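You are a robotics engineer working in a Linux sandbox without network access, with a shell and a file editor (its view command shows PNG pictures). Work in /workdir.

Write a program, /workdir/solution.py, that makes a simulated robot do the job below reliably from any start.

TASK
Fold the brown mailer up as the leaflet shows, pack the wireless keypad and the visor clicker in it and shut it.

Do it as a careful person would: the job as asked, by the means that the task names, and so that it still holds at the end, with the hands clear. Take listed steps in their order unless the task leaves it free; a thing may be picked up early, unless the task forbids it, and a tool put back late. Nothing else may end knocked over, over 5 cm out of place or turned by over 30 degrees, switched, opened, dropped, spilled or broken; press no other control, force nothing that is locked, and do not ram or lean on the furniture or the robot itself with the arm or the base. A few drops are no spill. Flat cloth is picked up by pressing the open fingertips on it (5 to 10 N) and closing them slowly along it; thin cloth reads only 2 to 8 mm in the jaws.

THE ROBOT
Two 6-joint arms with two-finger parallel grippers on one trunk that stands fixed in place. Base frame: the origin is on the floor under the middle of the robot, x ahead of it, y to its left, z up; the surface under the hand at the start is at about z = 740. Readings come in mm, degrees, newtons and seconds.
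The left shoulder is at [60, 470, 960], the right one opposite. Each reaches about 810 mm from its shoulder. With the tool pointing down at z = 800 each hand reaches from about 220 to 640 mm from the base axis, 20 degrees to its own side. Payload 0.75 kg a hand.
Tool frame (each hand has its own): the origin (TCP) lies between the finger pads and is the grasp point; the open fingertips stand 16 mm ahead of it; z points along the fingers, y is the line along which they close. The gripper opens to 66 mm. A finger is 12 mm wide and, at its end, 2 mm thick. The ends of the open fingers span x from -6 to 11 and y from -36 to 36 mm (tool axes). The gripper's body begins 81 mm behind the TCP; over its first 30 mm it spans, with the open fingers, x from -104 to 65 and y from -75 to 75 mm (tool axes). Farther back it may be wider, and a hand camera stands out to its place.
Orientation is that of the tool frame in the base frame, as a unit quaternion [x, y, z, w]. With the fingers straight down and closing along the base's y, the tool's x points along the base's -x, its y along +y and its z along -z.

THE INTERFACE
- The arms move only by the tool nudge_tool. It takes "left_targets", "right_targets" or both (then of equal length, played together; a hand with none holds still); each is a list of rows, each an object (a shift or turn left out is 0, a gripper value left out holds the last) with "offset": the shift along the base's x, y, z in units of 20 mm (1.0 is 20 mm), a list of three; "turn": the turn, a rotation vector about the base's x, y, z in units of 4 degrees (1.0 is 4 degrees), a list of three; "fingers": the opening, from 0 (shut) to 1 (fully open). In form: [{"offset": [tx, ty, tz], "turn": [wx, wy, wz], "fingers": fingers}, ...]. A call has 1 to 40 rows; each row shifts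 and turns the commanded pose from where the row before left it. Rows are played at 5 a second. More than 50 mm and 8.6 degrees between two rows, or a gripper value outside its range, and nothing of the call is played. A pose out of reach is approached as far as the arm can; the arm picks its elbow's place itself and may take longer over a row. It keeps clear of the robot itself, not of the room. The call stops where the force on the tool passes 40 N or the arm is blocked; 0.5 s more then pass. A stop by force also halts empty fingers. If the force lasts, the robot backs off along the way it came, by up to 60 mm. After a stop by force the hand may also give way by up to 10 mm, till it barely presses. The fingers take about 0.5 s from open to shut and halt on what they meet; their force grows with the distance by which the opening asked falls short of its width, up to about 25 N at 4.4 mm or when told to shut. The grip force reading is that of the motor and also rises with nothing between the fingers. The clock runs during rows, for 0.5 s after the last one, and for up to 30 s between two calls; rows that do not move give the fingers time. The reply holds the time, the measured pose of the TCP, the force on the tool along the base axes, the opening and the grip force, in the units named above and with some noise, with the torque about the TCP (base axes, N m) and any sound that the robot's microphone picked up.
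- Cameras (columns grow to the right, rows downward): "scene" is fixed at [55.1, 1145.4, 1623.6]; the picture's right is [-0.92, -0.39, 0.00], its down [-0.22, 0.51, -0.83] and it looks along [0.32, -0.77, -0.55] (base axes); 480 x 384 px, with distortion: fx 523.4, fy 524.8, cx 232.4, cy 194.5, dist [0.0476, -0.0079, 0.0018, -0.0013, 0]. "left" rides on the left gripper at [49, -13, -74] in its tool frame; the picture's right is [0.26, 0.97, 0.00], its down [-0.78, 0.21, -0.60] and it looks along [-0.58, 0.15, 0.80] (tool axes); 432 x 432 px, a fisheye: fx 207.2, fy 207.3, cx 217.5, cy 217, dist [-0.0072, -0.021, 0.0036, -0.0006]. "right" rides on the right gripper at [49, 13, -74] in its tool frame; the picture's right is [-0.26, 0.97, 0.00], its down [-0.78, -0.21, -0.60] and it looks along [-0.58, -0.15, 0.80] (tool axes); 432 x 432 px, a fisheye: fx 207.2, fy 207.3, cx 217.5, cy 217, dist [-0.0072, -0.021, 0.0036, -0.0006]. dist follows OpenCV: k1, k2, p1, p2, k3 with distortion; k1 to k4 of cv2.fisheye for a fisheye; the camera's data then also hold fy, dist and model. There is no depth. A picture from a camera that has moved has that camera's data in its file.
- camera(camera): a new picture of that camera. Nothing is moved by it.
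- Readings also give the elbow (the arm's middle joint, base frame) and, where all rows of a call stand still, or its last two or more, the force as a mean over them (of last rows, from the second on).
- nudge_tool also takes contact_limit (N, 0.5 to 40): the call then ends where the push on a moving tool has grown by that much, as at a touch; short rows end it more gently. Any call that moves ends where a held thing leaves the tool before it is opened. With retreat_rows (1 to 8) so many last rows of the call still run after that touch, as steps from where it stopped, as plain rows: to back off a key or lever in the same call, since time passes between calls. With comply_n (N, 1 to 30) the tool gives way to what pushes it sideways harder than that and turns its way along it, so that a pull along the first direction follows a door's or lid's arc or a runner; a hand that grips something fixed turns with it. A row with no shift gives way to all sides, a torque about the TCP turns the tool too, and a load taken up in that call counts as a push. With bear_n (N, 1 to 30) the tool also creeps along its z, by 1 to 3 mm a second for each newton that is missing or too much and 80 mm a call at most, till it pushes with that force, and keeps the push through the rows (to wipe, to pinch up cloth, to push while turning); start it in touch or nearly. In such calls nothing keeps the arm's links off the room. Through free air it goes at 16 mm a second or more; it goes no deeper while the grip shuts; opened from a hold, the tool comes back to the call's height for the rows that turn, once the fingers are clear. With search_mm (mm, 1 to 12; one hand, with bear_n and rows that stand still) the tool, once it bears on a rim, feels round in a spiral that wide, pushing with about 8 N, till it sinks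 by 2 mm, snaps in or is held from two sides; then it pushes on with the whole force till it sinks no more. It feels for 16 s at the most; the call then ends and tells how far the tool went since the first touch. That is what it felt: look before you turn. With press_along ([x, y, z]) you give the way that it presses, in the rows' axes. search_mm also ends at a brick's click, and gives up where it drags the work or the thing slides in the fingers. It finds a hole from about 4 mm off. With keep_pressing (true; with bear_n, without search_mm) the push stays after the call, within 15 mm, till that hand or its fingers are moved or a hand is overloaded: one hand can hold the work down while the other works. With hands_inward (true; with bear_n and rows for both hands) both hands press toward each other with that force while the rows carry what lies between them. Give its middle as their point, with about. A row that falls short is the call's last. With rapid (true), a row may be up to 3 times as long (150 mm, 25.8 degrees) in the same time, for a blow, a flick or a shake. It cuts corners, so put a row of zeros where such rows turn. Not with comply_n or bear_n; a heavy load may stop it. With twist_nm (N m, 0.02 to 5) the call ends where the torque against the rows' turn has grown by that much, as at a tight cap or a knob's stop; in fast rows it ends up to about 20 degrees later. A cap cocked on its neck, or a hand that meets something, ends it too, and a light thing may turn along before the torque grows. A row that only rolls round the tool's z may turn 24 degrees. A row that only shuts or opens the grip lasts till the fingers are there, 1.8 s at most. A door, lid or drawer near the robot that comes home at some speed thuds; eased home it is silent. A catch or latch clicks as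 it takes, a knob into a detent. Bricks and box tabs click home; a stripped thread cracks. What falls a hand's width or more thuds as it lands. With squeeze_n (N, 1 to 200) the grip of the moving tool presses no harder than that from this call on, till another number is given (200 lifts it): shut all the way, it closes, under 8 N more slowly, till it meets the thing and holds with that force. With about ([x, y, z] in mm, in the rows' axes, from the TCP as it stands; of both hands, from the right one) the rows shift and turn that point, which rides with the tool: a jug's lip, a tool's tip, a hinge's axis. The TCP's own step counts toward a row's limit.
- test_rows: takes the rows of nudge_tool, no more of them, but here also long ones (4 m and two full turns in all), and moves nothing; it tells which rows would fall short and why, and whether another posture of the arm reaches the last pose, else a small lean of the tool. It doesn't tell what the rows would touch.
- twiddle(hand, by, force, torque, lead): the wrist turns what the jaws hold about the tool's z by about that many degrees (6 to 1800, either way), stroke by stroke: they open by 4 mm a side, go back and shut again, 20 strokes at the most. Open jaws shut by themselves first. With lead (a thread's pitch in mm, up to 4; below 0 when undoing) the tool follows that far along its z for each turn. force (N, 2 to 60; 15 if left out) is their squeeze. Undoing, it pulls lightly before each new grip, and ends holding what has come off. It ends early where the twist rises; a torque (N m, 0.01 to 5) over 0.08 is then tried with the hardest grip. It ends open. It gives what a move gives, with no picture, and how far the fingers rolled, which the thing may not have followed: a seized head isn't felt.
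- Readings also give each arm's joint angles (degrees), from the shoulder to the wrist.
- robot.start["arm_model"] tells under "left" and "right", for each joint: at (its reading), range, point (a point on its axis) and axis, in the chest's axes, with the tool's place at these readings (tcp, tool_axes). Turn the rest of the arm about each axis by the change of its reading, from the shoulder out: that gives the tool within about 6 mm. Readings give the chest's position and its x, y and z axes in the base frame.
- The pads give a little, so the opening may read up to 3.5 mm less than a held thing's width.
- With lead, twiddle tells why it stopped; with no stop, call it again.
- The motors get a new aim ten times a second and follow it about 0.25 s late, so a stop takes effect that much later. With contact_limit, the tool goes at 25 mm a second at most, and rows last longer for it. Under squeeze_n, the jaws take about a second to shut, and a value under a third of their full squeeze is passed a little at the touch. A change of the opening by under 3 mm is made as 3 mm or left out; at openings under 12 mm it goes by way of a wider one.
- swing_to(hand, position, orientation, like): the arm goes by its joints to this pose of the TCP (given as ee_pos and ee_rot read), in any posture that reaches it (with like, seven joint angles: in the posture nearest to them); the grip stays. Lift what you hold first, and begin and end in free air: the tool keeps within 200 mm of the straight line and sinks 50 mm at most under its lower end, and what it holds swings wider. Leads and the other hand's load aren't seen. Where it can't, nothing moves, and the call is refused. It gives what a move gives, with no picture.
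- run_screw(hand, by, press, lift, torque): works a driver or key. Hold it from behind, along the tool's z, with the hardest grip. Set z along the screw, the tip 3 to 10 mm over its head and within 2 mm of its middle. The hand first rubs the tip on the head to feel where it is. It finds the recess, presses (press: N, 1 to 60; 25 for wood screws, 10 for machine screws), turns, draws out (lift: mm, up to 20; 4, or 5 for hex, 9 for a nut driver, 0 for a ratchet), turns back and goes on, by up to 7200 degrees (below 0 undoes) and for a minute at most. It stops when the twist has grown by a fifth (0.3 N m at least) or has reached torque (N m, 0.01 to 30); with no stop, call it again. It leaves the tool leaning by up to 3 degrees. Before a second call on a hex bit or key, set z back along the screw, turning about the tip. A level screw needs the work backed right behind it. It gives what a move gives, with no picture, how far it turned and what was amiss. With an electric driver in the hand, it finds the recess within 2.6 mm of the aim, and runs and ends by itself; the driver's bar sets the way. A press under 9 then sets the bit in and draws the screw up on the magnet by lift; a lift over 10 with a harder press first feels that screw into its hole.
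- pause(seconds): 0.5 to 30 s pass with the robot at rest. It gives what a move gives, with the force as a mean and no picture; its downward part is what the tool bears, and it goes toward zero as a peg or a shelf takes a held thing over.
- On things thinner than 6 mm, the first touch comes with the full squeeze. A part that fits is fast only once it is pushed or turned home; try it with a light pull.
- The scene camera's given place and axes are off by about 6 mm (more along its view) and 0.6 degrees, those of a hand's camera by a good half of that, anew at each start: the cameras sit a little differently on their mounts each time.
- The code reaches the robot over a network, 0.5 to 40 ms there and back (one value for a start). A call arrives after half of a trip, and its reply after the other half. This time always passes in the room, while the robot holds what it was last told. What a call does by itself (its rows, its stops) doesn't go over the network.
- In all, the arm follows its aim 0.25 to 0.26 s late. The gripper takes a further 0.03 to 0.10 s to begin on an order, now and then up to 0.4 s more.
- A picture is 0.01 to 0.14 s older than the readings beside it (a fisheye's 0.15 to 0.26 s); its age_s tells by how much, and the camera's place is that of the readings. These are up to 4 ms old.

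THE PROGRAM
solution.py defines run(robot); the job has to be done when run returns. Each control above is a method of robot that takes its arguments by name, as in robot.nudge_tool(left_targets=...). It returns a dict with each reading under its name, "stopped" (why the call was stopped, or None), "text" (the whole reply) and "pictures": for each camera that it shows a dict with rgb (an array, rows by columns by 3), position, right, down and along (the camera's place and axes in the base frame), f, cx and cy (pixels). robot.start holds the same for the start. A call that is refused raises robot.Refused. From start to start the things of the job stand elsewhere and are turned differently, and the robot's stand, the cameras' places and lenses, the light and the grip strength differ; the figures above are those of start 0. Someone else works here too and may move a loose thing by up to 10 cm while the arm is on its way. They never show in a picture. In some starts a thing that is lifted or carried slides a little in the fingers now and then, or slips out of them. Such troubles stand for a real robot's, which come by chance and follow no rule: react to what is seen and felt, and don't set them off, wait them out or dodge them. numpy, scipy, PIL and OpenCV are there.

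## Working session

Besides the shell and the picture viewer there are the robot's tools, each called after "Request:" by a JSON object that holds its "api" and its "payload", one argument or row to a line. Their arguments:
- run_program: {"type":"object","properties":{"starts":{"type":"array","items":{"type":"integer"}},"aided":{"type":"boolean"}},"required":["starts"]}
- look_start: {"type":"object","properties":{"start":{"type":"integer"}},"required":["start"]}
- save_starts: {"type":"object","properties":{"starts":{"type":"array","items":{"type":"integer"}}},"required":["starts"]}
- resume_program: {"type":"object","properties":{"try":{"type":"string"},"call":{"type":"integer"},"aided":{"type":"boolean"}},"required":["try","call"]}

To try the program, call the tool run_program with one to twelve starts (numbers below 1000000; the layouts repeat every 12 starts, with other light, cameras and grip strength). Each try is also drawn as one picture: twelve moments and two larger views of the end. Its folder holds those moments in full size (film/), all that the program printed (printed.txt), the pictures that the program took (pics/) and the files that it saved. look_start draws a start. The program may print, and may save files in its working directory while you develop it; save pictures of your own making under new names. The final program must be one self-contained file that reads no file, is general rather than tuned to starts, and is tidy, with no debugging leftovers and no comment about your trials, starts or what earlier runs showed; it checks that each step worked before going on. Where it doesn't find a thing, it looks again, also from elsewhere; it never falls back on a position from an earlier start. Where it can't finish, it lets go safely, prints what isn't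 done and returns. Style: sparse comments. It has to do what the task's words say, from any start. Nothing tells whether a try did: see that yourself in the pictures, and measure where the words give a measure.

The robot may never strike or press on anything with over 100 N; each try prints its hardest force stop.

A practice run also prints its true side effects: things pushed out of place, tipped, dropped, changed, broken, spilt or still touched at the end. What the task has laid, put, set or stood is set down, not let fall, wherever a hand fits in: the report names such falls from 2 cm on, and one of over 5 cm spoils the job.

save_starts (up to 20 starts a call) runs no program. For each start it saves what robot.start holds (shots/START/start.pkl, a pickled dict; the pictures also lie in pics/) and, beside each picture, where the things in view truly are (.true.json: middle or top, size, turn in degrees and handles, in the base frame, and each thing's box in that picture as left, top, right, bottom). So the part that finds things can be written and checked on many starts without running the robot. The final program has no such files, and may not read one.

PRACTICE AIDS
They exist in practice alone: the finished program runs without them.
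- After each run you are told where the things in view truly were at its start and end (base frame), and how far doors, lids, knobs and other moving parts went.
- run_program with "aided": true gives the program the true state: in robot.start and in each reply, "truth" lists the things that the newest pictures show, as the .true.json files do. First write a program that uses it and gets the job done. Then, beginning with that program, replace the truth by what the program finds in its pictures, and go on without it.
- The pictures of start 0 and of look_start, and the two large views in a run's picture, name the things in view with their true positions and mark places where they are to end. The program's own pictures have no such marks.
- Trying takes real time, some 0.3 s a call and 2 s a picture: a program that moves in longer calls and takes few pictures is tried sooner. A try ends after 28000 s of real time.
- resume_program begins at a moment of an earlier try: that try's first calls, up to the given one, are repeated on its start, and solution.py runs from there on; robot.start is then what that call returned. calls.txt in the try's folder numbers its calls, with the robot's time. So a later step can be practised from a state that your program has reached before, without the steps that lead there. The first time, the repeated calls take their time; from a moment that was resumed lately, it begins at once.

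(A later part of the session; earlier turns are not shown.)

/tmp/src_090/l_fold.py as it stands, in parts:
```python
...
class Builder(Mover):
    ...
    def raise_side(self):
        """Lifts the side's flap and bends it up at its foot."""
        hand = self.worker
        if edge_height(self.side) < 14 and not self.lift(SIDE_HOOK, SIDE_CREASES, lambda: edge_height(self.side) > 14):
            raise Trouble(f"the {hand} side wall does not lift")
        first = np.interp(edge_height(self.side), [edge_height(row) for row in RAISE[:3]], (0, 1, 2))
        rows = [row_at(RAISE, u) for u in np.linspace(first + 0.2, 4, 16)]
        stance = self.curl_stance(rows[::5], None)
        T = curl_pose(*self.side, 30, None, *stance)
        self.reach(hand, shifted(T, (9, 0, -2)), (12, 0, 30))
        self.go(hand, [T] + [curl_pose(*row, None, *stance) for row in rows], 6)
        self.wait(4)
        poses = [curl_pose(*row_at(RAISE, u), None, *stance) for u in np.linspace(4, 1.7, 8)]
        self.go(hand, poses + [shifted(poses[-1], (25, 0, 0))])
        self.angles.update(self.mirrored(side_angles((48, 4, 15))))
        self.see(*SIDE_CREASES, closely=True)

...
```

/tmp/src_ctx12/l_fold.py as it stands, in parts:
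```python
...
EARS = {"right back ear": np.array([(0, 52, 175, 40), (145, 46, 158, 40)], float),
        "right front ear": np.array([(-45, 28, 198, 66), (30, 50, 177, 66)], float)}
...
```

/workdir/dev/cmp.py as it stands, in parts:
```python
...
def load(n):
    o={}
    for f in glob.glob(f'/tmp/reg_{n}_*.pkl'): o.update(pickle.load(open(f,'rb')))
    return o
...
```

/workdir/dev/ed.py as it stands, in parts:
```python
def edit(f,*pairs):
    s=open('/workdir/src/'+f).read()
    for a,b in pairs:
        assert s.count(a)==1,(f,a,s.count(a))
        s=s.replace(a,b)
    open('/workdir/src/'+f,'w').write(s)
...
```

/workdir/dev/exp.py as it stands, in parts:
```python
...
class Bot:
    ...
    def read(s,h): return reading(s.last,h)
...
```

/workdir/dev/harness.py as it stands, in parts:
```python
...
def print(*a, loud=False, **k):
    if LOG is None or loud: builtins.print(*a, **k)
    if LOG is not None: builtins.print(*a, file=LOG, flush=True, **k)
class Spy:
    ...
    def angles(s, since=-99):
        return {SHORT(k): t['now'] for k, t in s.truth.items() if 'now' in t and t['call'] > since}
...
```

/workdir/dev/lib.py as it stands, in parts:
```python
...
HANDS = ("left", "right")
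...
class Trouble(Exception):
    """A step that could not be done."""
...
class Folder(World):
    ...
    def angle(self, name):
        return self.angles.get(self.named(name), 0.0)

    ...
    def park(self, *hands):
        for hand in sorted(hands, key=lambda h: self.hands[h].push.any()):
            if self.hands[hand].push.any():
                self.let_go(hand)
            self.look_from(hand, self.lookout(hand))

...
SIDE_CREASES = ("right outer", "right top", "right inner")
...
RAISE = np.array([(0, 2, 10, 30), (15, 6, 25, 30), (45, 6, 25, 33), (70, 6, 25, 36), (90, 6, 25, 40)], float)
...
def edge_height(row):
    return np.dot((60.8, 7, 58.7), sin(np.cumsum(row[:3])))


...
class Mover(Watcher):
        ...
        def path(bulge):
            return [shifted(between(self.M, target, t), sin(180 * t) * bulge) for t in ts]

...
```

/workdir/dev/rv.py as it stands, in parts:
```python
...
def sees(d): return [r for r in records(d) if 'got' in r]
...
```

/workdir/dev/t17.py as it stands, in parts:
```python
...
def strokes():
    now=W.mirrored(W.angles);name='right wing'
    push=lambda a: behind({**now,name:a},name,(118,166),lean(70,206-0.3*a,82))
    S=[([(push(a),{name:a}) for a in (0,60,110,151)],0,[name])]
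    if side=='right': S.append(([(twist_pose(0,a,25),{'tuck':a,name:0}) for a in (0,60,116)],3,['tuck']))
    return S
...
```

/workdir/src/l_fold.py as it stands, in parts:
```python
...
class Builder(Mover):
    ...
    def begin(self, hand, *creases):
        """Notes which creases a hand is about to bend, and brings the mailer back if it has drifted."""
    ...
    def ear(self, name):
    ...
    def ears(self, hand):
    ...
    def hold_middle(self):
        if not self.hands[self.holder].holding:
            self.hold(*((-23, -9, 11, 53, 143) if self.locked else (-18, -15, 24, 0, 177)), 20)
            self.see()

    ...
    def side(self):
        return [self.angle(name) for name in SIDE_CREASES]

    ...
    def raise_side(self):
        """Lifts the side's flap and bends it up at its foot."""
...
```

```bash
cd /workdir; cat src/l_fold.py; cat src/z_run.py
```

```text
# ------------------------------------------------------ folding the walls

CREEP = 8  # seconds for which a crease is held so that it keeps more of its bend


class Builder(Mover):
    """Steps two to five of the leaflet."""

    def __init__(self, hands):
        super().__init__(hands)
        self.bending, self.done, self.strokes = (), set(), Counter()
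        self.clicks = {}  # how many had been heard before each side wall was rolled

    def wait(self, seconds):
        self.hands.wait(seconds)

    def stays(self, name, good, least):
        """Whether a crease keeps enough of its bend; less will do once it has had three strokes."""
        return self.angle(name) >= (good if self.strokes[self.named(name)] < 3 else least)

    def begin(self, hand, *creases):
        """Notes which creases a hand is about to bend, and brings the mailer back if it has drifted."""
        self.employ(hand)
        self.bending = [self.named(name) for name in creases]
        for _ in range(2):
            if self.astray(self.spot) and self.angle("lid") < 13:
                self.park(*HANDS)
                try:
                    self.move_to(self.spot)
                except Trouble as trouble:
                    print("The mailer stays where it is:", trouble)
                    break
        self.employ(hand)

    def move_to(self, target):
        """Slides the mailer, by a finished side wall if it has one."""
        H = self.hands
        if not self.locked:
            self.slide([between(self.M, target, t) for t in np.linspace(0, 1, 17)])
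            return self.see()

        def grip(tilt, slant):
            return tip_at(np.array([85.0, -12, 44]), rot(1, tilt) @ rot(0, slant) @ lean(0, 180, -90))

        hand = min(self.locked, key=lambda h: SIDE[h] * self.M[1, 3])
        self.employ(hand)
        T = grip(*self.choose(hand, stances((0,), (12, 20, 28)), lambda *s: [(grip(*s), {})], 40.0))
        self.reach(hand, shifted(T, 30 * UP), 15 * UP, 40.0)
        self.go(hand, [T])
        if 6 < H.grip(hand, 0.0) < 16:
            H.joint_path(hand, [target @ inv(self.M) @ self.placed(T)])
            self.M = target
            self.go(hand, [shifted(T, 2 * UP), T])
            H.settle(hand, 1.5, 2)
        H.grip(hand, 40.0)
        self.go(hand, [shifted(T, 55 * UP)])
        self.see()

    def lift(self, stroke, creases, high):
        """Hooks a flap up till it stays off the table. Returns whether it does."""
        for lowest in (-4, 1, -0.5, 2):  # a finger that has sunk beside the table may catch on its edge
            self.hook(*stroke, lowest)
            self.see(*creases)
            if high():
                return True
            if self.astray(self.spot, 14, 4.5):
                raise Trouble("the mailer has slipped")
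        return False

    def back_wall(self):
        H, hand, creases = self.hands, "right", ("back", "right back ear")
        self.begin(hand, *creases)
        if not self.stays("back", 70, 60):
            self.hold(55, -30, 43, 89, 38)
            self.see()
            if self.angle("back") < 5.5 and not self.lift(BACK_HOOK, creases, lambda: self.angle("back") > 5.5):
                raise Trouble("the back wall does not lift")
            self.strokes["back"] += 1
            first = max(self.angle("back") - 20, 0)
            T, z = fork_pose(first, 66, 146, 44), 0.0
            self.reach(hand, shifted(T, 0 if first else 9 * UP), (25, 0, 0) if first else 40 * UP, 66.0)
            if not first:
                H.touch(hand)
                z = max(self.fingertip(hand, -UP)[2], -3) + 1.5
            self.go(hand, [shifted(T, (z + 1) * UP)] + [shifted(fork_pose(first, 66, x, 44), z * UP) for x in (140, 72)], 5)
            for low, high, opening in ((first + 10, 70, 66), (70, 112, 9), (112, 130, 30)):
                H[hand].opening, angles = opening, np.linspace(low, high, 7)
                self.go(hand, [fork_pose(a, opening) for a in angles], 8, [arc_point(0, (0, 1, 0), a + 90, a / 18) for a in angles])
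            self.wait(CREEP)
            T = fork_pose(75, 30)
            self.go(hand, [fork_pose(a, 30) for a in (115, 100, 85)] + [T, shifted(T, (0, 12, 0)), shifted(T, (80, 15, 35))])
            self.angles["back"] = 73.0
            self.see(*creases)
            self.let_go(self.holder)
        if not self.stays("back", 70, 60):
            raise Trouble("the back wall does not stay up")

    def front_wall(self):
        hand, crease, way, stance = "right", (60, -HALF_Y, 0), (0, -1, 0), (-11, -90)
        creases = "front", "left front ear", "right front ear"
        self.begin(hand, *creases)
        if self.angle("front") < 14:
            self.hold(-50, -8, 43, -9, 228)
            self.see()
            if not self.lift(FRONT_HOOK, ["front"], lambda: self.angle("front") > 14):
                raise Trouble("the front wall does not lift")
            self.let_go(self.holder)

        def opening(angle):
            return float(np.interp(angle, (100, 130), (66, 30)))

        def shove(angle):
            return shove_pose(crease, way, stance, angle, WALL, min(16, angle / 2.5), 14, opening(angle))

        if not self.stays("front", 88, 76):
            self.begin(hand, *creases)
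            self.hold(-15, 33, 30, 37, 140)
            self.see("front")
            self.strokes["front"] += 1
            forth, back = np.linspace(max(self.angle("front"), 20), 160, 22), np.arange(160, 69, -10)
            self.reach(hand, shifted(shove(forth[0]), (0, -9, 0)), 30 * UP, 66.0)
            self.go(hand, [shove(a) for a in forth], 8, [arc_point(0, way, a + 90, min(a / 20, 6)) for a in forth],
                    [opening(a) for a in forth])
            self.wait(CREEP)
            self.go(hand, [shove(a) for a in back] + [hook_pose(crease, way, stance, 75, 85, pitch=15)], 8, None,
                    [opening(a) for a in back] + [66])
            self.angles.update(zip(creases, (95.0, -40.0, -40.0)))
            self.park(*HANDS)
            self.see(*creases, "back")
        if not self.stays("front", 88, 76):
            raise Trouble("the front wall does not stay up")

    def ear(self, name):
        hand, now = self.worker, self.mirrored(self.angles)

        def push(angle, *change):
            return ear_pose({**now, name: angle}, name, change)

        def face(angle):
            return unfold(np.eye(4), {**now, name: angle})[name][:3, 2]

        def plan(*change):
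            return ([(shifted(push(first, *change), back - 7 * face(first)), {})]
                    + [(push(a, *change), {name: a}) for a in (first, 50, 100, 142)])

        first = self.angle(name)
        back = np.array([18, 0, 28]) - 3 * face(first)
        change = self.choose(hand, stances((0, -8, -16, 8, -24), (0, -10, 10), (0, -20, 20, -45)), plan, 0.0, [name], 1.0)
        self.reach(hand, shifted(push(first, *change), -7 * face(first)), back)
        angles = np.linspace(first, 142, 18)
        self.go(hand, [push(a, *change) for a in angles], 8, [face(a) * max(a, 0) / 45 for a in angles])
        self.wait(CREEP)
        self.go(hand, [push(a, *change) for a in np.linspace(142, 65, 8)] + [shifted(push(65, *change), (25, 0, 25))])
        self.angles[self.named(name)] = 84.0
        self.see(*EARS, name.split()[1])

    def ears(self, hand):
        self.park(*HANDS)
        self.begin(hand, *EARS, "back", "front")
        for name in EARS:
            if self.angle(name) < 78:
                self.hold_middle()
                self.ear(name)
            if self.angle(name) < 70:
                raise Trouble(f"the {self.named(name)} does not stay in")

    def hold_middle(self):
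        if not self.hands[self.holder].holding:
            self.hold(*((-23, -9, 11, 53, 143) if self.locked else (-18, -15, 24, 0, 177)), 20)
            self.see()

    def hold_wall(self):
        self.bear(self.holder, tip_at(np.array([-76.0, 0, 66]), lean(45, 0, -90)), 12, (-10, 0, 15))

    @property
    def side(self):
        return [self.angle(name) for name in SIDE_CREASES]

    def curl_stance(self, rows, r):
        def plan(*stance):
            return [(curl_pose(*row, r, *stance), side_angles(row)) for row in rows]

        return self.choose(self.worker, stances((0, 10, -10), (90, -90)), plan, 0.0, SIDE_CREASES, 1.0)

    def raise_side(self):
        """Lifts the side's flap and bends it up at its foot."""
        hand = self.worker
        if edge_height(self.side) < 14 and not self.lift(SIDE_HOOK, SIDE_CREASES, lambda: edge_height(self.side) > 14):
            raise Trouble(f"the {hand} side wall does not lift")
        table = RAISE + (0, np.clip(sum(self.side[1:]) - 10, 0, 35), 0, 0)  # a flap that has curled does not reach as far
        first = np.interp(edge_height(self.side), [edge_height(row) for row in table[:3]], (0, 1, 2))
        rows = [row_at(table, u) for u in np.linspace(first + 0.2, 4, 16)]
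        stance = self.curl_stance(rows[::5], None)
        T = curl_pose(*self.side, 30, None, *stance)
        self.reach(hand, shifted(T, (9, 0, -2)), (12, 0, 30))
        self.go(hand, [T] + [curl_pose(*row, None, *stance) for row in rows], 6)
        self.wait(4)
        poses = [curl_pose(*row_at(table, u), None, *stance) for u in np.linspace(4, 1.7, 8)]
        self.go(hand, poses + [shifted(poses[-1], (25, 0, 0))])
        self.angles.update(self.mirrored(side_angles((48, 4, 15))))
        self.see(*SIDE_CREASES, closely=True)

    def curl_side(self):
        """Bends the narrow top of the side wall, which would else stay straight."""
        H, hand = self.hands, self.worker
        stance = self.curl_stance(CURL, 15)
        self.reach(hand, shifted(curl_pose(*self.side, 48, 15, *stance), -6 * inner_face(self.side)), (45, 0, 10))
        rows = [row_at(CURL, u) for u in np.linspace(np.clip((self.side[0] - 50) / 40, 0.1, 1), 4, 17)]
        forces = [inner_face(row) * (4 if i < 4 else 9) for i, row in enumerate(rows)]
        self.go(hand, [curl_pose(*row, 15, *stance) for row in rows], 4, forces)
        self.snap('curl')  # DEV
        self.wait(CREEP)
        T = self.planned(H[hand].target)
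        self.go(hand, [shifted(T, (12, 0, 12)), shifted(T, (60, 0, 25))], 5)
        self.angles.update(self.mirrored(side_angles((50, 34, 12))))
        self.done.add(hand + " top")
        self.park(*HANDS)
        self.see(*SIDE_CREASES, "back", "front", closely=True)

    def hold_upright(self):
        """Holds the mailer by its far back ear, which also pulls the back wall upright."""
        H, hand, R, first = self.hands, self.holder, lean(58, 15, 0), self.angle("back")
        T = ear_press_pose(first, R)
        self.reach(hand, shifted(T, 6 * UP), (-10, 0, 25))
        H.touch(hand)
        sunk = (at(self.planned(H[hand].T), TIP) - at(T, TIP))[2] * UP
        poses = [shifted(ear_press_pose(a, R), sunk) for a in np.linspace(first, 82.5, 8)]
        self.go(hand, poses, 4, [-f * UP for f in np.linspace(6, 12, 8)])
        self.angles.update(self.mirrored({"back": 85.5, "left back ear": 70.0}))
        for _ in range(4):
            self.see("back", "left back ear")
            if 87 < self.angle("back") < 90.5:
                break
            self.pull_ear(np.clip(88.5 - self.angle("back"), -4, 5))
        if self.angle("back") < 79:
            raise Trouble("the back wall does not come upright")

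    def pull_ear(self, degrees):
        """Moves the hand on the ear on round the back wall's crease."""
        T = self.planned(self.hands[self.holder].target)
        self.go(self.holder, [shifted(T, np.cross((np.radians(degrees), 0, 0), at(T, TIP) - (0, HALF_Y, 0)))], 4, [-12 * UP])

    def roll_side(self):
        """Rolls the inner wall over the ears and brings it against the outer one."""
        hand, (rise, top, inner) = self.worker, self.side
        if top + inner < 85:
            first = min(np.interp(sum(self.side) + 15, ROLL[:, :3].sum(1), np.arange(len(ROLL))), 1.9)
            steps = [roll_pose(*self.side, 14, 40)] + [roll_pose(*row_at(ROLL, u)) for u in np.linspace(first, 5, 18)[1:]]
            back = -28 * inner_face(self.side) + 15 * UP
        else:  # a wall that has sprung back is first pushed upright from outside
            steps = [(shove_pose((HALF_X, -8, 0), (1, 0, 0), (12, -90), a, WALL + 6, 12 + (90 - a) / 7, 12), 66.0)
                     for a in np.linspace(rise - 9, 92, 8)]
            steps += [roll_pose(*row) for row in np.linspace((90, top, inner - 8, 12, -3), ROLL[-1], 7)]
            back = -50 * steps[0][0][:3, 2]
            if not self.locked:
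                self.pull_ear(9)
        poses, openings = zip(*steps)
        self.reach(hand, shifted(poses[0], 0.3 * back), 0.7 * back, openings[0])
        self.go(hand, poses, 6, None, openings)
        self.angles.update(self.mirrored(side_angles((90, 72, 108))))
        if not self.locked and top + inner < 85:
            self.pull_ear(7.5)  # the near back ear must be well down for the wall to close over it
        self.wait(CREEP)
        self.snap('u5')  # DEV
        T, wide, openings = poses[-1], openings[-1], np.linspace(openings[-1], 11, 7)[1:]
        out = T[:3, 1] * np.sign(T[0, 1])
        self.go(hand, [shifted(T, out * (wide - o) / 2) for o in openings], 3, [-4 * UP] * 6, openings)

    def seat_side(self, clicks):
        """Pinches the wall flat and strokes it downward till its tabs click into their slots."""
        H, hand = self.hands, self.worker
        for _ in range(3):
            width = H.grip(hand, 0.0)
            self.snap('close')  # DEV
            if not 11.5 < width < 25:
                break
            H.grip(hand, width + 7)
            T = self.planned(H[hand].T)
            self.go(hand, [shifted(T, (0, 0, max(18 - at(T, TIP)[2], -9)))], 3, [-3 * UP])
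        T = self.planned(H[hand].T)
        for share, squeeze in ((0.4, 10), (0.7, 15), (0.7, 200)):
            if H.clicks == clicks and width < 25:
                if squeeze == 15 and not self.locked:
                    H.grip(hand, width + 7)
                    self.pull_ear(4)
                H.grip(hand, 0.0, squeeze_n=squeeze)
                self.go(hand, [shifted(T, share * (7 - at(T, TIP)[2]) * UP)], 3, [(-2, 0, -min(squeeze, 17))])
                self.wait(1)
                self.snap(f'S{squeeze}')  # DEV
                H.press(hand, 0)
        H.grip(hand, min(width + 32, 66), squeeze_n=200)
        self.go(hand, [shifted(T, 70 * UP)])

    def pinch_side(self):
        """Takes a side wall that is rolled in already between the fingers."""
        T = tip_at(np.array([HALF_X - 4, -8, 30]), rot(0, 12) @ lean(0, 180, -90))
        if not self.locked:
            self.pull_ear(5)
        self.reach(self.worker, shifted(T, (-8, 0, 45)), 15 * UP, 66.0)
        self.go(self.worker, [shifted(T, (-8, 0, 0))])
        self.go(self.worker, [T], 2, None, [20.0])

    def side_wall(self, hand):
        H = self.hands
        if self.locked and self.angles[hand + " outer"] < 33:
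            self.ears(hand)  # holding the mailer by an ear turns that out, where it would jam the wall
        self.begin(hand, *SIDE_CREASES, "back")
        if hand not in self.locked:
            for _ in range(3):
                if self.side[0] < 33:
                    self.hold_middle()
                    self.raise_side()
            if self.side[0] < 33:
                raise Trouble(f"the {hand} side wall does not stay up")
            if hand + " top" not in self.done:
                if self.locked:
                    self.park(self.holder)
                self.hold_wall() if self.locked else self.hold_middle()
                self.curl_side()
            self.hold_wall() if self.locked else self.hold_upright()
            clicks = self.clicks.setdefault(hand, H.clicks)
            self.roll_side() if sum(self.side) < 225 else self.pinch_side()
            self.seat_side(clicks)
            if H.clicks > clicks:
                self.angles.update(self.mirrored(side_angles((90, 82, 98))))
            self.see(*SIDE_CREASES, closely=H.clicks == clicks, unsure=H.clicks == clicks)
            if H.clicks == clicks or self.side[0] < 66:
                raise Trouble(f"the {hand} side wall does not lock")
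            self.locked += (hand,)
        self.bear(hand, tip_at(np.array([76.0, 0, 67]), lean(45, 180, 90)), 15, (10, 0, 15))
        H.press(hand, 27)
        self.wait(1)
        self.angles.update(self.mirrored({**side_angles((90, 93, 87)), **dict.fromkeys(EARS, 90.0), "back": 88.5, "front": 88.5}))
        self.park(*HANDS)
        self.see()


# ----------------------------------------------------------- the whole job

FAILED_FITS = ValueError, IndexError, QhullError  # raised where the pictures hold too little to fit a model to


class Job(Shutter):
    """The steps in their order, each tried again if it fails."""

    def steps(self):
        return [("find the things", self.survey),
                ("bring the mailer within reach", self.make_room),
                ("raise the back wall", self.back_wall),
                ("raise the front wall", self.front_wall),
                ("turn the left ears in", self.ears, "left"),
                ("turn the right ears in", self.ears, "right"),
                ("roll the right side wall in", self.side_wall, "right"),
                ("roll the left side wall in", self.side_wall, "left"),
                ("bring the box near", self.bring_near),
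                ("pack the clicker", self.pack, "clicker"),
                ("pack the keypad", self.pack, "keypad"),
                ("fold the left wing", self.wing, "left"),
                ("fold the tuck", self.tuck),
                ("fold the right wing", self.wing, "right"),
                ("shut the lid", self.shut)]

    def back_off(self, hand):
        """Lets go of the card and draws a hand back the roomiest way."""
        H, arm = self.hands, self.hands[hand]
        H.press(hand, 0)
        pinching = not arm.load and arm.opening < arm.width - 1
        H.grip(hand, min(arm.width + 25, 66) if pinching else arm.opening, squeeze_n=200)
        room, card, T, length = self.room(hand), card_points(self.frames()), arm.target, 70 if pinching else 50

        def gap(way):
            path = [arm.solve(shifted(T, share * length * way)) for share in (0.25, 0.5, 0.75, 1)]
            if any(q is None for q in path):
                return -np.inf
            return sum(min(room(parts), gap_to(parts, card)) for parts in (arm_parts(arm, q) for q in path))

        mixes = ((0, 1, 0), (1, 1, 0), (1, 0, 0), (1, 1, 1), (0.3, 0, 1))[:2 if pinching else None]
        way = max((unit(a * UP - b * T[:3, 2] + c * SIDE[hand] * self.M[:3, 0]) for a, b, c in mixes), key=gap)
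        if gap(way) > -np.inf:
            H.move(hand, shifted(T, length * way), 8)

    def recover(self):
        """Frees the hands, whatever they were doing, and looks at the mailer anew."""
        H = self.hands
        if self.table is None:
            return
        for hand in sorted(HANDS, key=lambda h: h != self.worker):
            if H[hand].target[2, 3] < TABLE + 200 or gap_to(arm_parts(H[hand], H[hand].goal), card_points(self.frames())) < 15:
                self.back_off(hand)
        creases = [self.named(name) for name in self.bending]
        if self.spot is not None:
            try:
                self.see(*creases, unsure=True, parked=False)
            except Trouble as trouble:
                print("Looking again:", trouble)
        for hand in HANDS:
            if H[hand].load:
                self.put_down(hand)
        self.park(*HANDS)
        if self.spot is not None:
            self.see(*creases, closely=True, unsure=True)

    def attempt(self, what, step, *args):
        """Returns whether a step could be done."""
        for tries in range(6):
            try:
                if tries:
                    self.recover()
                step(*args)
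                return True
            except (Trouble, self.hands.robot.Refused, *FAILED_FITS) as trouble:
                print(f"Trying to {what}: {trouble}")
                self.failed(trouble)  # DEV
        return False

    def work(self):
        steps = self.steps()
        while steps and self.attempt(*steps[0]):
            del steps[0]
        if steps:
            self.attempt("let go", self.recover)
            print("Not done:", "; ".join(what for what, *_ in steps))
        else:
            print("The keypad and the clicker are packed and the mailer is shut.")


def run(robot):
    Job(Hands(robot)).work()
```

```bash
cd /workdir; cat dev/t53.py; grep -n "^EARS" src/*; ls -d tries/* runs/* 2>/dev/null | tail -3; ls
```

```text
import sys,glob,pickle
sys.path.insert(0,'/workdir/dev')
exec(open('/workdir/dev/lib.py').read())
out=[]
for d in sorted(sum([glob.glob(f'/workdir/runs/{r}_*') for r in sys.argv[1:]],[])):
    recs=[]
    try:
        with open(d+'/sees.pkl','rb') as f:
            while True: recs.append(pickle.load(f))
    except (EOFError,FileNotFoundError): pass
    seen=set()
    for a,b in zip(recs,recs[1:]):
        if b['tag']=='raise_side' and 'got' in a:
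            h=b['worker']
            if h in seen: continue
            seen.add(h);g=lambda r,k:round(r['stale'].get(h+' '+k,0),1)
            out.append((min(g(a,'front ear'),g(a,'back ear')),d[-12:],h[0],'fe',g(a,'front ear'),'be',g(a,'back ear'),'seen',round(a['got'][1][h+' front ear']),round(a['got'][1][h+' back ear']),'->',g(b,'outer'),g(b,'top'),'fe',g(b,'front ear')))
for o in sorted(out)[:22]: print(*o[1:])
for h in 'lr': print(h,np.percentile([o[4] for o in out if o[2]==h],[0,5,25,50,95]),np.percentile([o[6] for o in out if o[2]==h],[0,5,25,50,95]))
src/h_touch.py:218:EARS = {"right back ear": np.array([(0, 52, 175, 40), (145, 46, 158, 40)], float),
runs/091_start119
runs/092_start119
runs/093_start119
dev
pics
runs
shots
solution.py
src
start0
tools_truth.py
v
```

```bash
cd /workdir; cat dev/harness.py; cat dev/final.py
```

```text
# ---- dev harness
import os, pickle, threading, time, sys, builtins, traceback
np.set_printoptions(precision=1, suppress=True, linewidth=200)
ODDS = 30
LOG = None
def print(*a, loud=False, **k):
    if LOG is None or loud: builtins.print(*a, **k)
    if LOG is not None: builtins.print(*a, file=LOG, flush=True, **k)
class Spy:
    """wraps the robot: watchdog, call count, truth, picture log"""
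    def __init__(s, robot):
        s.r = robot; s.start = robot.start; s.Refused = robot.Refused; s.n = 0; s.truth = {}; s.t = time.time(); s.log = []; s.last = robot.start; s.odd = 0
        s.note(robot.start)
        def dog():
            while True:
                time.sleep(5)
                if time.time() - s.t > 400: builtins.print('WATCHDOG', flush=True); os._exit(3)
        threading.Thread(target=dog, daemon=True).start()
    def note(s, r):
        for t in r.get('truth', []) or []: s.truth[t['name'].replace('brown mailer ', '')] = dict(t, call=s.n)
    def __getattr__(s, name):
        def f(**kw):
            try: r = getattr(s.r, name)(**kw)
            except s.Refused as e: print(f'  [{s.n}] REFUSED', str(e)[:200]); raise
            s.n += 1; s.t = time.time(); s.note(r); assert s.n < 6000
            if name != 'camera' and name != 'test_rows':
                s.last = r
                with open('forces.txt', 'a') as g: g.write(f"{s.n} {r['time']:.0f} {name[:5]} {''.join(h[0] for h in HANDS if h + '_targets' in kw)} " + ' | '.join(f"{np.array(r[h + '_ee_pos'])} F {np.array(r[h + '_ft_force'])} {norm(r[h + '_ft_force']):.0f} w {r[h + '_grip_width']}" for h in HANDS) + ' ' + '>'.join(f.name for f in traceback.extract_stack()[-6:-1]) + '\n')
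                odd = [l for l in r['text'].split('\n') if l.split(':')[0].replace(' ', '_') not in KNOWN and 'joints allow' not in l and 'stops so far' not in l]
                if odd: print(f'  [{s.n}] ODD', '; '.join(odd)[:170]); s.odd += bool(r['stopped']); assert s.odd < ODDS, 'too odd'
            return r
        return f
    def M(s):
        m = s.truth['brown mailer']; return on_table(*m['centre'][:2], m['yaw'])
    def angles(s, since=-99):
        return {SHORT(k): t['now'] for k, t in s.truth.items() if 'now' in t and t['call'] > since}
    def brief(s):
        if 'brown mailer' not in s.truth: return ''
        m = s.truth['brown mailer']
        now = {'box': f"{m['centre'][0]:.0f},{m['centre'][1]:.0f},{m['yaw']:.0f}", **{ABBR(SHORT(k)): round(t['now']) for k, t in sorted(s.truth.items()) if 'now' in t}}
        old = s.__dict__.get('shown', {}); s.shown = now
        return (f"TILT {m['tilt']} " if m.get('tilt') else '') + ' '.join(f'{k}={v}' for k, v in now.items() if v != old.get(k, 0))
def SHORT(k): return k.replace(' wall top', ' top').replace(' wall', '').replace('lid wing', 'wing').replace(' flap', '')
def ABBR(k): return k.replace('left ', 'L').replace('right ', 'R').replace('front ear', 'fe').replace('back ear', 'be')
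KNOWN = {'time', 'chest_position', 'chest_axes', 'head_pan,_tilt'} | {h + '_' + k for h in HANDS for k in ('ee_pos', 'ee_rot', 'ft_force', 'moment', 'grip_width', 'finger_force', 'joint_angles', 'elbow', 'mean_force')}
def state(W, h, tip=TIP):
    a = W.hands[h]; Mi = inv(W.frame)
    return f"{h[0]} tip {at(Mi @ a.T, tip)} aim {at(Mi @ a.target, tip)} F {Mi[:3,:3] @ a.force} w {a.width}"
def caller(depth=2): return sys._getframe(depth).f_code.co_name
class Dev(Job):
    G = None; TRUE = False
    def keep(self, V, tag, **kw):
        R = self.hands.robot; aided = 'brown mailer' in R.truth
        if self.G is None and aided: self.G = self.M @ inv(R.M())
        rec = dict(tag=tag, n=R.n, views=[(v.camera, v.n, v.T) for v in V], M=self.M, angles=dict(self.angles), worker=self.worker, true=R.angles(V[0].n - 1), stale=R.angles(), trueM=self.G @ R.M() if aided else None,
                   arms={h: (self.hands[h].q, self.hands[h].width, self.hands[h].error) for h in HANDS}, items={k: R.truth[k] for k in ('wireless keypad', 'visor clicker') if k in R.truth}, G=self.G, **kw)
        with open('sees.pkl', 'ab') as f: pickle.dump(rec, f)
        return rec
    def views(self, *a):
        V = super().views(*a); self.seen = V
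        return V
    def failed(self, e):
        print('   ^ at', self.hands.robot.n, [f.name for f in traceback.extract_tb(e.__traceback__)][1:])
        self.fails = getattr(self, 'fails', 0) + 1; assert self.fails < 14, 'too many failures'
        self.snap('failed', ('left', 'right', 'scene'))
    def snap(self, tag, cams=None):
        H = self.hands; V = [H.look(c) for c in cams or (self.worker, 'scene')]
        for v in V:
            if v.camera == 'scene' and self.scene is not None: v.T = self.scene
        self.keep(V, tag, free=()); print(f'[{H.robot.n}] {tag}:', H.robot.brief(), '|', state(self, self.worker)); mark(self)
    def see(self, *free, **kw):
        R = self.hands.robot; before = self.M, dict(self.angles); err = None
        try: super().see(*free, **kw)
        except Trouble as e:
            if 'to be seen' not in str(e): raise
            err = e
        now = self.M, self.angles; self.M, self.angles = before
        rec = self.keep(self.seen, caller(), free=[self.named(n) for n in free], kw=kw, got=now, share=self.share, contents=dict(self.contents), obstacles={k: v[1] for k, v in self.obstacles.items()}); self.M, self.angles = now
        off = {k: a for k, a in rec['true'].items() if abs(self.angles.get(k, 0) - a) > (13 if k.split()[-1] in ('top', 'inner', 'ear') else 5)}
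        D = np.eye(4) if rec['trueM'] is None else inv(rec['trueM']) @ self.M
        print(f'[{R.n}] {caller()}:', R.brief(), '| saw', ' '.join(f'{ABBR(self.named(n))}={self.angle(n):.0f}' for n in free), f'{self.share:.2f}',
              'OFF ' + ' '.join(f'{ABBR(k)}={self.angles.get(k, 0):.0f}/{a:.0f}' for k, a in off.items()) if off else '', f'FIT {D[:2,3]} {heading(D[:,0]):.1f}' if norm(D[:2,3]) > 3.5 or abs(heading(D[:,0])) > 1.7 else '')
        if rec['trueM'] is not None:
            assert R.truth['brown mailer'].get('tilt', 0) < 40, 'box tipped'
            bad = {k: a for k, a in off.items() if abs(self.angles.get(k, 0) - a) > 22}
            if self.TRUE and (bad or err or norm(D[:2, 3]) > 9): print('  CORRECTED'); self.angles.update(rec['true']); self.M = rec['trueM']; err = None
        mark(self)
        if err: raise err
    def see_blank(self):
        super().see_blank(); R = self.hands.robot
        if 'brown mailer' in R.truth: self.G = self.M @ inv(R.M())
def mark(W, name=None):
    R = W.hands.robot; n = R.n + W.base; os.makedirs('m', exist_ok=True)
    d = {k: v for k, v in W.__dict__.items() if k not in ('hands', 'obstacles', 'seen', 'base')}
    pickle.dump(dict(arms={h: {k: v for k, v in W.hands[h].__dict__.items() if k != 'load'} for h in HANDS}, n=n, world=d, obstacles={k: v[1] for k, v in W.obstacles.items()}, truth=R.truth, clicks=W.hands.clicks, gains=W.hands.gains), open(f'm/{n}.pkl', 'wb'))
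    if name: print(f'MARK {name} call {n} t {R.last["time"]:.0f} cpu {time.process_time():.0f}')
_look = Hands.look
def look(self, camera):
    v = _look(self, camera); v.n = self.robot.n; return v
Hands.look = look
def begin(robot, path=None, quiet=True, cls=None):
    global LOG
    if quiet: LOG = open('log.txt', 'w')
    R = Spy(robot); H = Hands(R); W = (cls or Dev)(H); W.base = 0
    import re; W.start = int((re.findall(r'start(\d+)', os.getcwd()) or [-1])[-1]); print(os.getcwd())
    if path:
        C = pickle.load(open(path, 'rb')); W.base = C['n']; W.__dict__.update(C['world']); H.clicks = C['clicks']
        for h in HANDS: H[h].__dict__.update(C['arms'][h]); H[h].lag = np.clip(H[h].lag, LAG - 1.2, LAG + 1.2)
        W.obstacles = {k: (BLOCKS.get(k, ROUND_LEAFLET), T) for k, T in C['obstacles'].items()}
        from PIL import Image; import glob
        d = os.path.dirname(os.path.dirname(path))
        for c in ('left', 'right', 'scene'):
            fs = sorted((int(os.path.basename(f).split('_')[0]), f) for f in glob.glob(f'{d}/pics/*_{c}.png') if '/000_' not in f)
            if 'gains' in C: H.gains = C['gains']
            elif fs: H.gains[c] = white_balance(dict(rgb=np.array(Image.open(fs[0][1]).convert('RGB'))))
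        R.truth = {k: dict(t, call=-9) for k, t in C['truth'].items()}; R.n = W.base; W.base = 0
    return R, H, W
def play(W, first=0, last=99):
    R = W.hands.robot
    for k, step in enumerate(W.steps()):
        if first <= k <= last:
            try: ok = W.attempt(*step)
            except Exception as e:
                print(traceback.format_exc()[-900:]); print(f'CRASH {e!r} in', [f.name for f in traceback.extract_tb(e.__traceback__)][1:], loud=True); ok = False
            if not ok: print(f'FAILED step {k} {step[0]} at call {R.n + W.base} t {R.last["time"]:.0f}', loud=True); return False
            mark(W, str(k))
    print(f'done, t {R.last["time"]:.0f} cpu {time.process_time():.0f} stops {R.odd} retries {getattr(W, "fails", 0)}', loud=True); return True
def inbox(W, name):
    R = W.hands.robot; t = R.truth[{'clicker': 'visor clicker', 'keypad': 'wireless keypad'}[name]]
    return at(inv(R.M()), t['centre']), round(wrap(t['yaw'] - R.truth['brown mailer']['yaw'])), t.get('tilt'), t['call']
# builds the tidy solution.py
import glob,ast,re,sys
s=''.join(open(f).read() for f in sorted(glob.glob('/workdir/src/*.py')))
s=''.join(l for l in s.splitlines(True) if not l.rstrip().endswith('# DEV'))
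tree=ast.parse(s)
names=[n.id for n in ast.walk(tree) if isinstance(n,ast.Name) and isinstance(n.ctx,ast.Load)]+[n.attr for n in ast.walk(tree) if isinstance(n,ast.Attribute) and isinstance(n.ctx,ast.Load)]
for n in ast.walk(tree):
    if isinstance(n,(ast.FunctionDef,ast.ClassDef)) and n.name not in names and not n.name.startswith('__'): print('unused def',n.name)
    if isinstance(n,ast.Name) and isinstance(n.ctx,ast.Store) and n.id not in names and n.id!='_': print('unused name',n.id,n.lineno)
    if isinstance(n,ast.Attribute) and isinstance(n.ctx,ast.Store) and n.attr not in names: print('unused attr',n.attr,n.lineno)
    if isinstance(n,(ast.Import,ast.ImportFrom)):
        for a in n.names:
            if (a.asname or a.name) not in names: print('unused import',a.name)
    if isinstance(n,ast.FunctionDef):
        loads={m.id for m in ast.walk(n) if isinstance(m,ast.Name) and isinstance(m.ctx,ast.Load)}
        for m in ast.walk(n):
            if isinstance(m,ast.Name) and isinstance(m.ctx,ast.Store) and m.id not in loads and m.id!='_': print('unused local',n.name,m.id)
        for a in n.args.args:
            if a.arg not in loads and a.arg not in('self','_'): print('unused arg',n.name,a.arg)
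print('lines',s.count('\n'),'longest',max(map(len,s.splitlines())),'over 140:',sum(len(l)>140 for l in s.splitlines()))
open(sys.argv[1] if len(sys.argv)>1 else '/workdir/solution.py','w').write(s)
```

```bash
cd /workdir; cat > dev/t54.py <<'E'
import sys,glob,pickle
sys.path.insert(0,'/workdir/dev')
exec(open('/workdir/dev/lib.py').read())
for d in sorted(sum([glob.glob(f'/workdir/runs/{r}_*') for r in sys.argv[1:]],[])):
    recs=[]
    try:
        with open(d+'/sees.pkl','rb') as f:
            while True: recs.append(pickle.load(f))
    except (EOFError,FileNotFoundError): pass
    k=[i for i,r in enumerate(recs) if r['tag']=='side_wall']
    if not k: continue
    out=[]
    for r in recs[k[0]:]:
        if r['tag'] in('ear','raise_side') and r['worker']=='left':
            g=lambda n:round(r['stale'].get('left '+n,0))
            out.append(f"{r['tag'][:3]} fe{g('front ear')} be{g('back ear')} o{g('outer')} t{g('top')}")
    print(d[-12:],' | '.join(out[:5]))
E
timeout 200 python3 dev/t54.py 089 090; sed -n 212,232p src/h_touch.py
```

```text
089_start143 ear fe85 be90 o0 t0 | rai fe85 be90 o49 t13
089_start210 rai fe87 be84 o47 t6
089_start218 ear fe85 be87 o0 t0 | rai fe85 be87 o49 t10
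089_start220 ear fe85 be87 o0 t0 | rai fe86 be87 o49 t5
089_start221 rai fe85 be84 o47 t8
089_start223 rai fe85 be84 o48 t9
089_start236 rai fe85 be84 o48 t9
089_start247 rai fe85 be84 o46 t14
089_start252 rai fe86 be84 o48 t12
089_start278 ear fe84 be87 o0 t0 | rai fe86 be87 o49 t10
089_start287 ear fe84 be87 o0 t0 | rai fe85 be87 o49 t3
089_start298 
090_start118 ear fe83 be85 o0 t0 | rai fe85 be85 o49 t9
090_start119 rai fe85 be71 o6 t29 | rai fe85 be71 o7 t29 | rai fe85 be72 o7 t29 | rai fe85 be72 o7 t29 | rai fe85 be73 o7 t29
090_start134 ear fe84 be86 o0 t0 | rai fe86 be86 o49 t9
090_start202 rai fe85 be84 o48 t14
090_start212 rai fe85 be84 o47 t12
090_start213 rai fe85 be84 o45 t16
090_start243 ear fe84 be88 o0 t0 | rai fe85 be88 o49 t7
090_start265 rai fe86 be84 o49 t8
090_start270 rai fe85 be84 o48 t5
090_start276 rai fe85 be84 o49 t6
090_start282 ear fe86 be87 o0 t0 | rai fe87 be87 o49 t7
090_start298 rai fe86 be84 o44 t16
    along, face, across = [arc_point(0, (0, 1, 0), angle + a, 1) for a in (0, 90, 90 - trail)]
    R = aim(-cos(slope) * (sin(slant) * along + (cos(slant), 0, 0)) - sin(slope) * face, across)
    return tip_at(r * along - CARD / 2 * face + (x, HALF_Y, CARD / 2), R, finger_tip(R, opening, -face))


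# An ear's angle, and the tilt, heading and roll of the finger that pushes it.
EARS = {"right back ear": np.array([(0, 52, 175, 40), (145, 46, 158, 40)], float),
        "right front ear": np.array([(-45, 28, 198, 66), (30, 50, 177, 66)], float)}


def ear_pose(angles, name, change):
    stance = [np.interp(angles[name], EARS[name][:, 0], column) for column in EARS[name].T[1:]]
    return behind(angles, name, (123, 76.5 if "back" in name else -76.5), lean(*np.add(stance, change)))


def wing_pose(angles, change):
    return behind(angles, "right wing", (118, 166), lean(*np.add((70, 206 - 0.3 * angles["right wing"], 82), change)))


SIDE_CREASES = ("right outer", "right top", "right inner")
```

```bash
cd /workdir; cp /tmp/src_090/l_fold.py src/l_fold.py; cat > /tmp/e.py <<'E'
exec(open('dev/ed.py').read())
edit('l_fold.py',
('''    def ears(self, hand):
        self.park(*HANDS)
        self.begin(hand, *EARS, "back", "front")
        for name in EARS:
            if self.angle(name) < 78:
                self.hold_middle()
                self.ear(name)
''','''    def ears(self, hand, anyway=()):
        self.park(*HANDS)
        self.begin(hand, *EARS, "back", "front")
        for name in EARS:
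            if self.angle(name) < 78 or name in anyway:
                self.hold_middle()
                self.ear(name)
'''),
('''        first = self.angle(name)
        back = np.array([18, 0, 28])''','''        first = min(self.angle(name), 74)
        back = np.array([18, 0, 28])'''),
('''        if self.locked and self.angles[hand + " outer"] < 33:
            self.ears(hand)  # holding the mailer by an ear turns that out, where it would jam the wall
        self.begin(hand, *SIDE_CREASES, "back")
        if hand not in self.locked:
            for _ in range(3):
                if self.side[0] < 33:
                    self.hold_middle()
                    self.raise_side()
            if self.side[0] < 33:
                raise Trouble(f"the {hand} side wall does not stay up")
''','''        if self.angles[hand + " outer"] < 33:  # an ear that stands out jams the wall, and holding the mailer by one turns it out
            if self.strokes[hand + " outer"]:
                self.ears(hand, EARS)
            elif self.locked:
                self.ears(hand, ["right back ear"])
        self.begin(hand, *SIDE_CREASES, "back")
        if hand not in self.locked:
            for _ in range(2):
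                if self.side[0] < 33:
                    self.hold_middle()
                    self.raise_side()
            if self.side[0] < 33:
                raise Trouble(f"the {hand} side wall does not stay up")
'''),
('''        first = np.interp(edge_height(self.side), [edge_height(row) for row in RAISE[:3]], (0, 1, 2))
''','''        self.strokes[hand + " outer"] += 1
        first = np.interp(edge_height(self.side), [edge_height(row) for row in RAISE[:3]], (0, 1, 2))
'''))
E
python3 /tmp/e.py; diff src/l_fold.py /tmp/src_090/l_fold.py; python3 dev/mk.py; timeout 500 python3 dev/dry.py 90 243,119 2>&1 | tail -20
```

```text
148c148
<         first = min(self.angle(name), 74)
---
>         first = self.angle(name)
159c159
<     def ears(self, hand, anyway=()):
---
>     def ears(self, hand):
163c163
<             if self.angle(name) < 78 or name in anyway:
---
>             if self.angle(name) < 78:
192d191
<         self.strokes[hand + " outer"] += 1
307,311c306,307
<         if self.angles[hand + " outer"] < 33:  # an ear that stands out jams the wall, and holding the mailer by one turns it out
<             if self.strokes[hand + " outer"]:
<                 self.ears(hand, EARS)
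<             elif self.locked:
<                 self.ears(hand, ["right back ear"])
---
>         if self.locked and self.angles[hand + " outer"] < 33:
>             self.ears(hand)  # holding the mailer by an ear turns that out, where it would jam the wall
314c310
<             for _ in range(2):
---
>             for _ in range(3):
-- 7 roll the left side wall in ok=True t=785 calls=322 pics=83 cpu=7.7
-- 8 bring the box near ok=True t=816 calls=335 pics=85 cpu=0.6
  grips at [-0.  0. -0.]
  packed clicker -24.0 8.0
  packed clicker -24.000000000000004 -25.0
-- 9 pack the clicker ok=True t=875 calls=364 pics=94 cpu=0.9
  grips at [-0. -0. -0.]
  packed keypad 6.0 20.0
  packed keypad 6.0 27.0
-- 10 pack the keypad ok=True t=939 calls=395 pics=103 cpu=2.8
  choose right ((0, 0), -1, 90, 180) 5.8
  choose left (-20, 0, 0) 5.9
-- 11 fold the left wing ok=True t=1001 calls=414 pics=108 cpu=6.4
  choose left ((6, -3), 25, 14, 193) 5.5
  tuck grip 0.0
-- 12 fold the tuck ok=True t=1062 calls=438 pics=112 cpu=8.7
-- 13 fold the right wing ok=True t=1098 calls=450 pics=115 cpu=0.6
  choose left (-35, 63, -24, -45) 3.3
-- 14 shut the lid ok=True t=1201 calls=506 pics=122 cpu=19.5
   NEAR {'shut>back_up>reach>travel': -3, 'reach>move>move>follow': -1, 'shut>go': -1, 'shut>park>look_from>travel': 9}
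```

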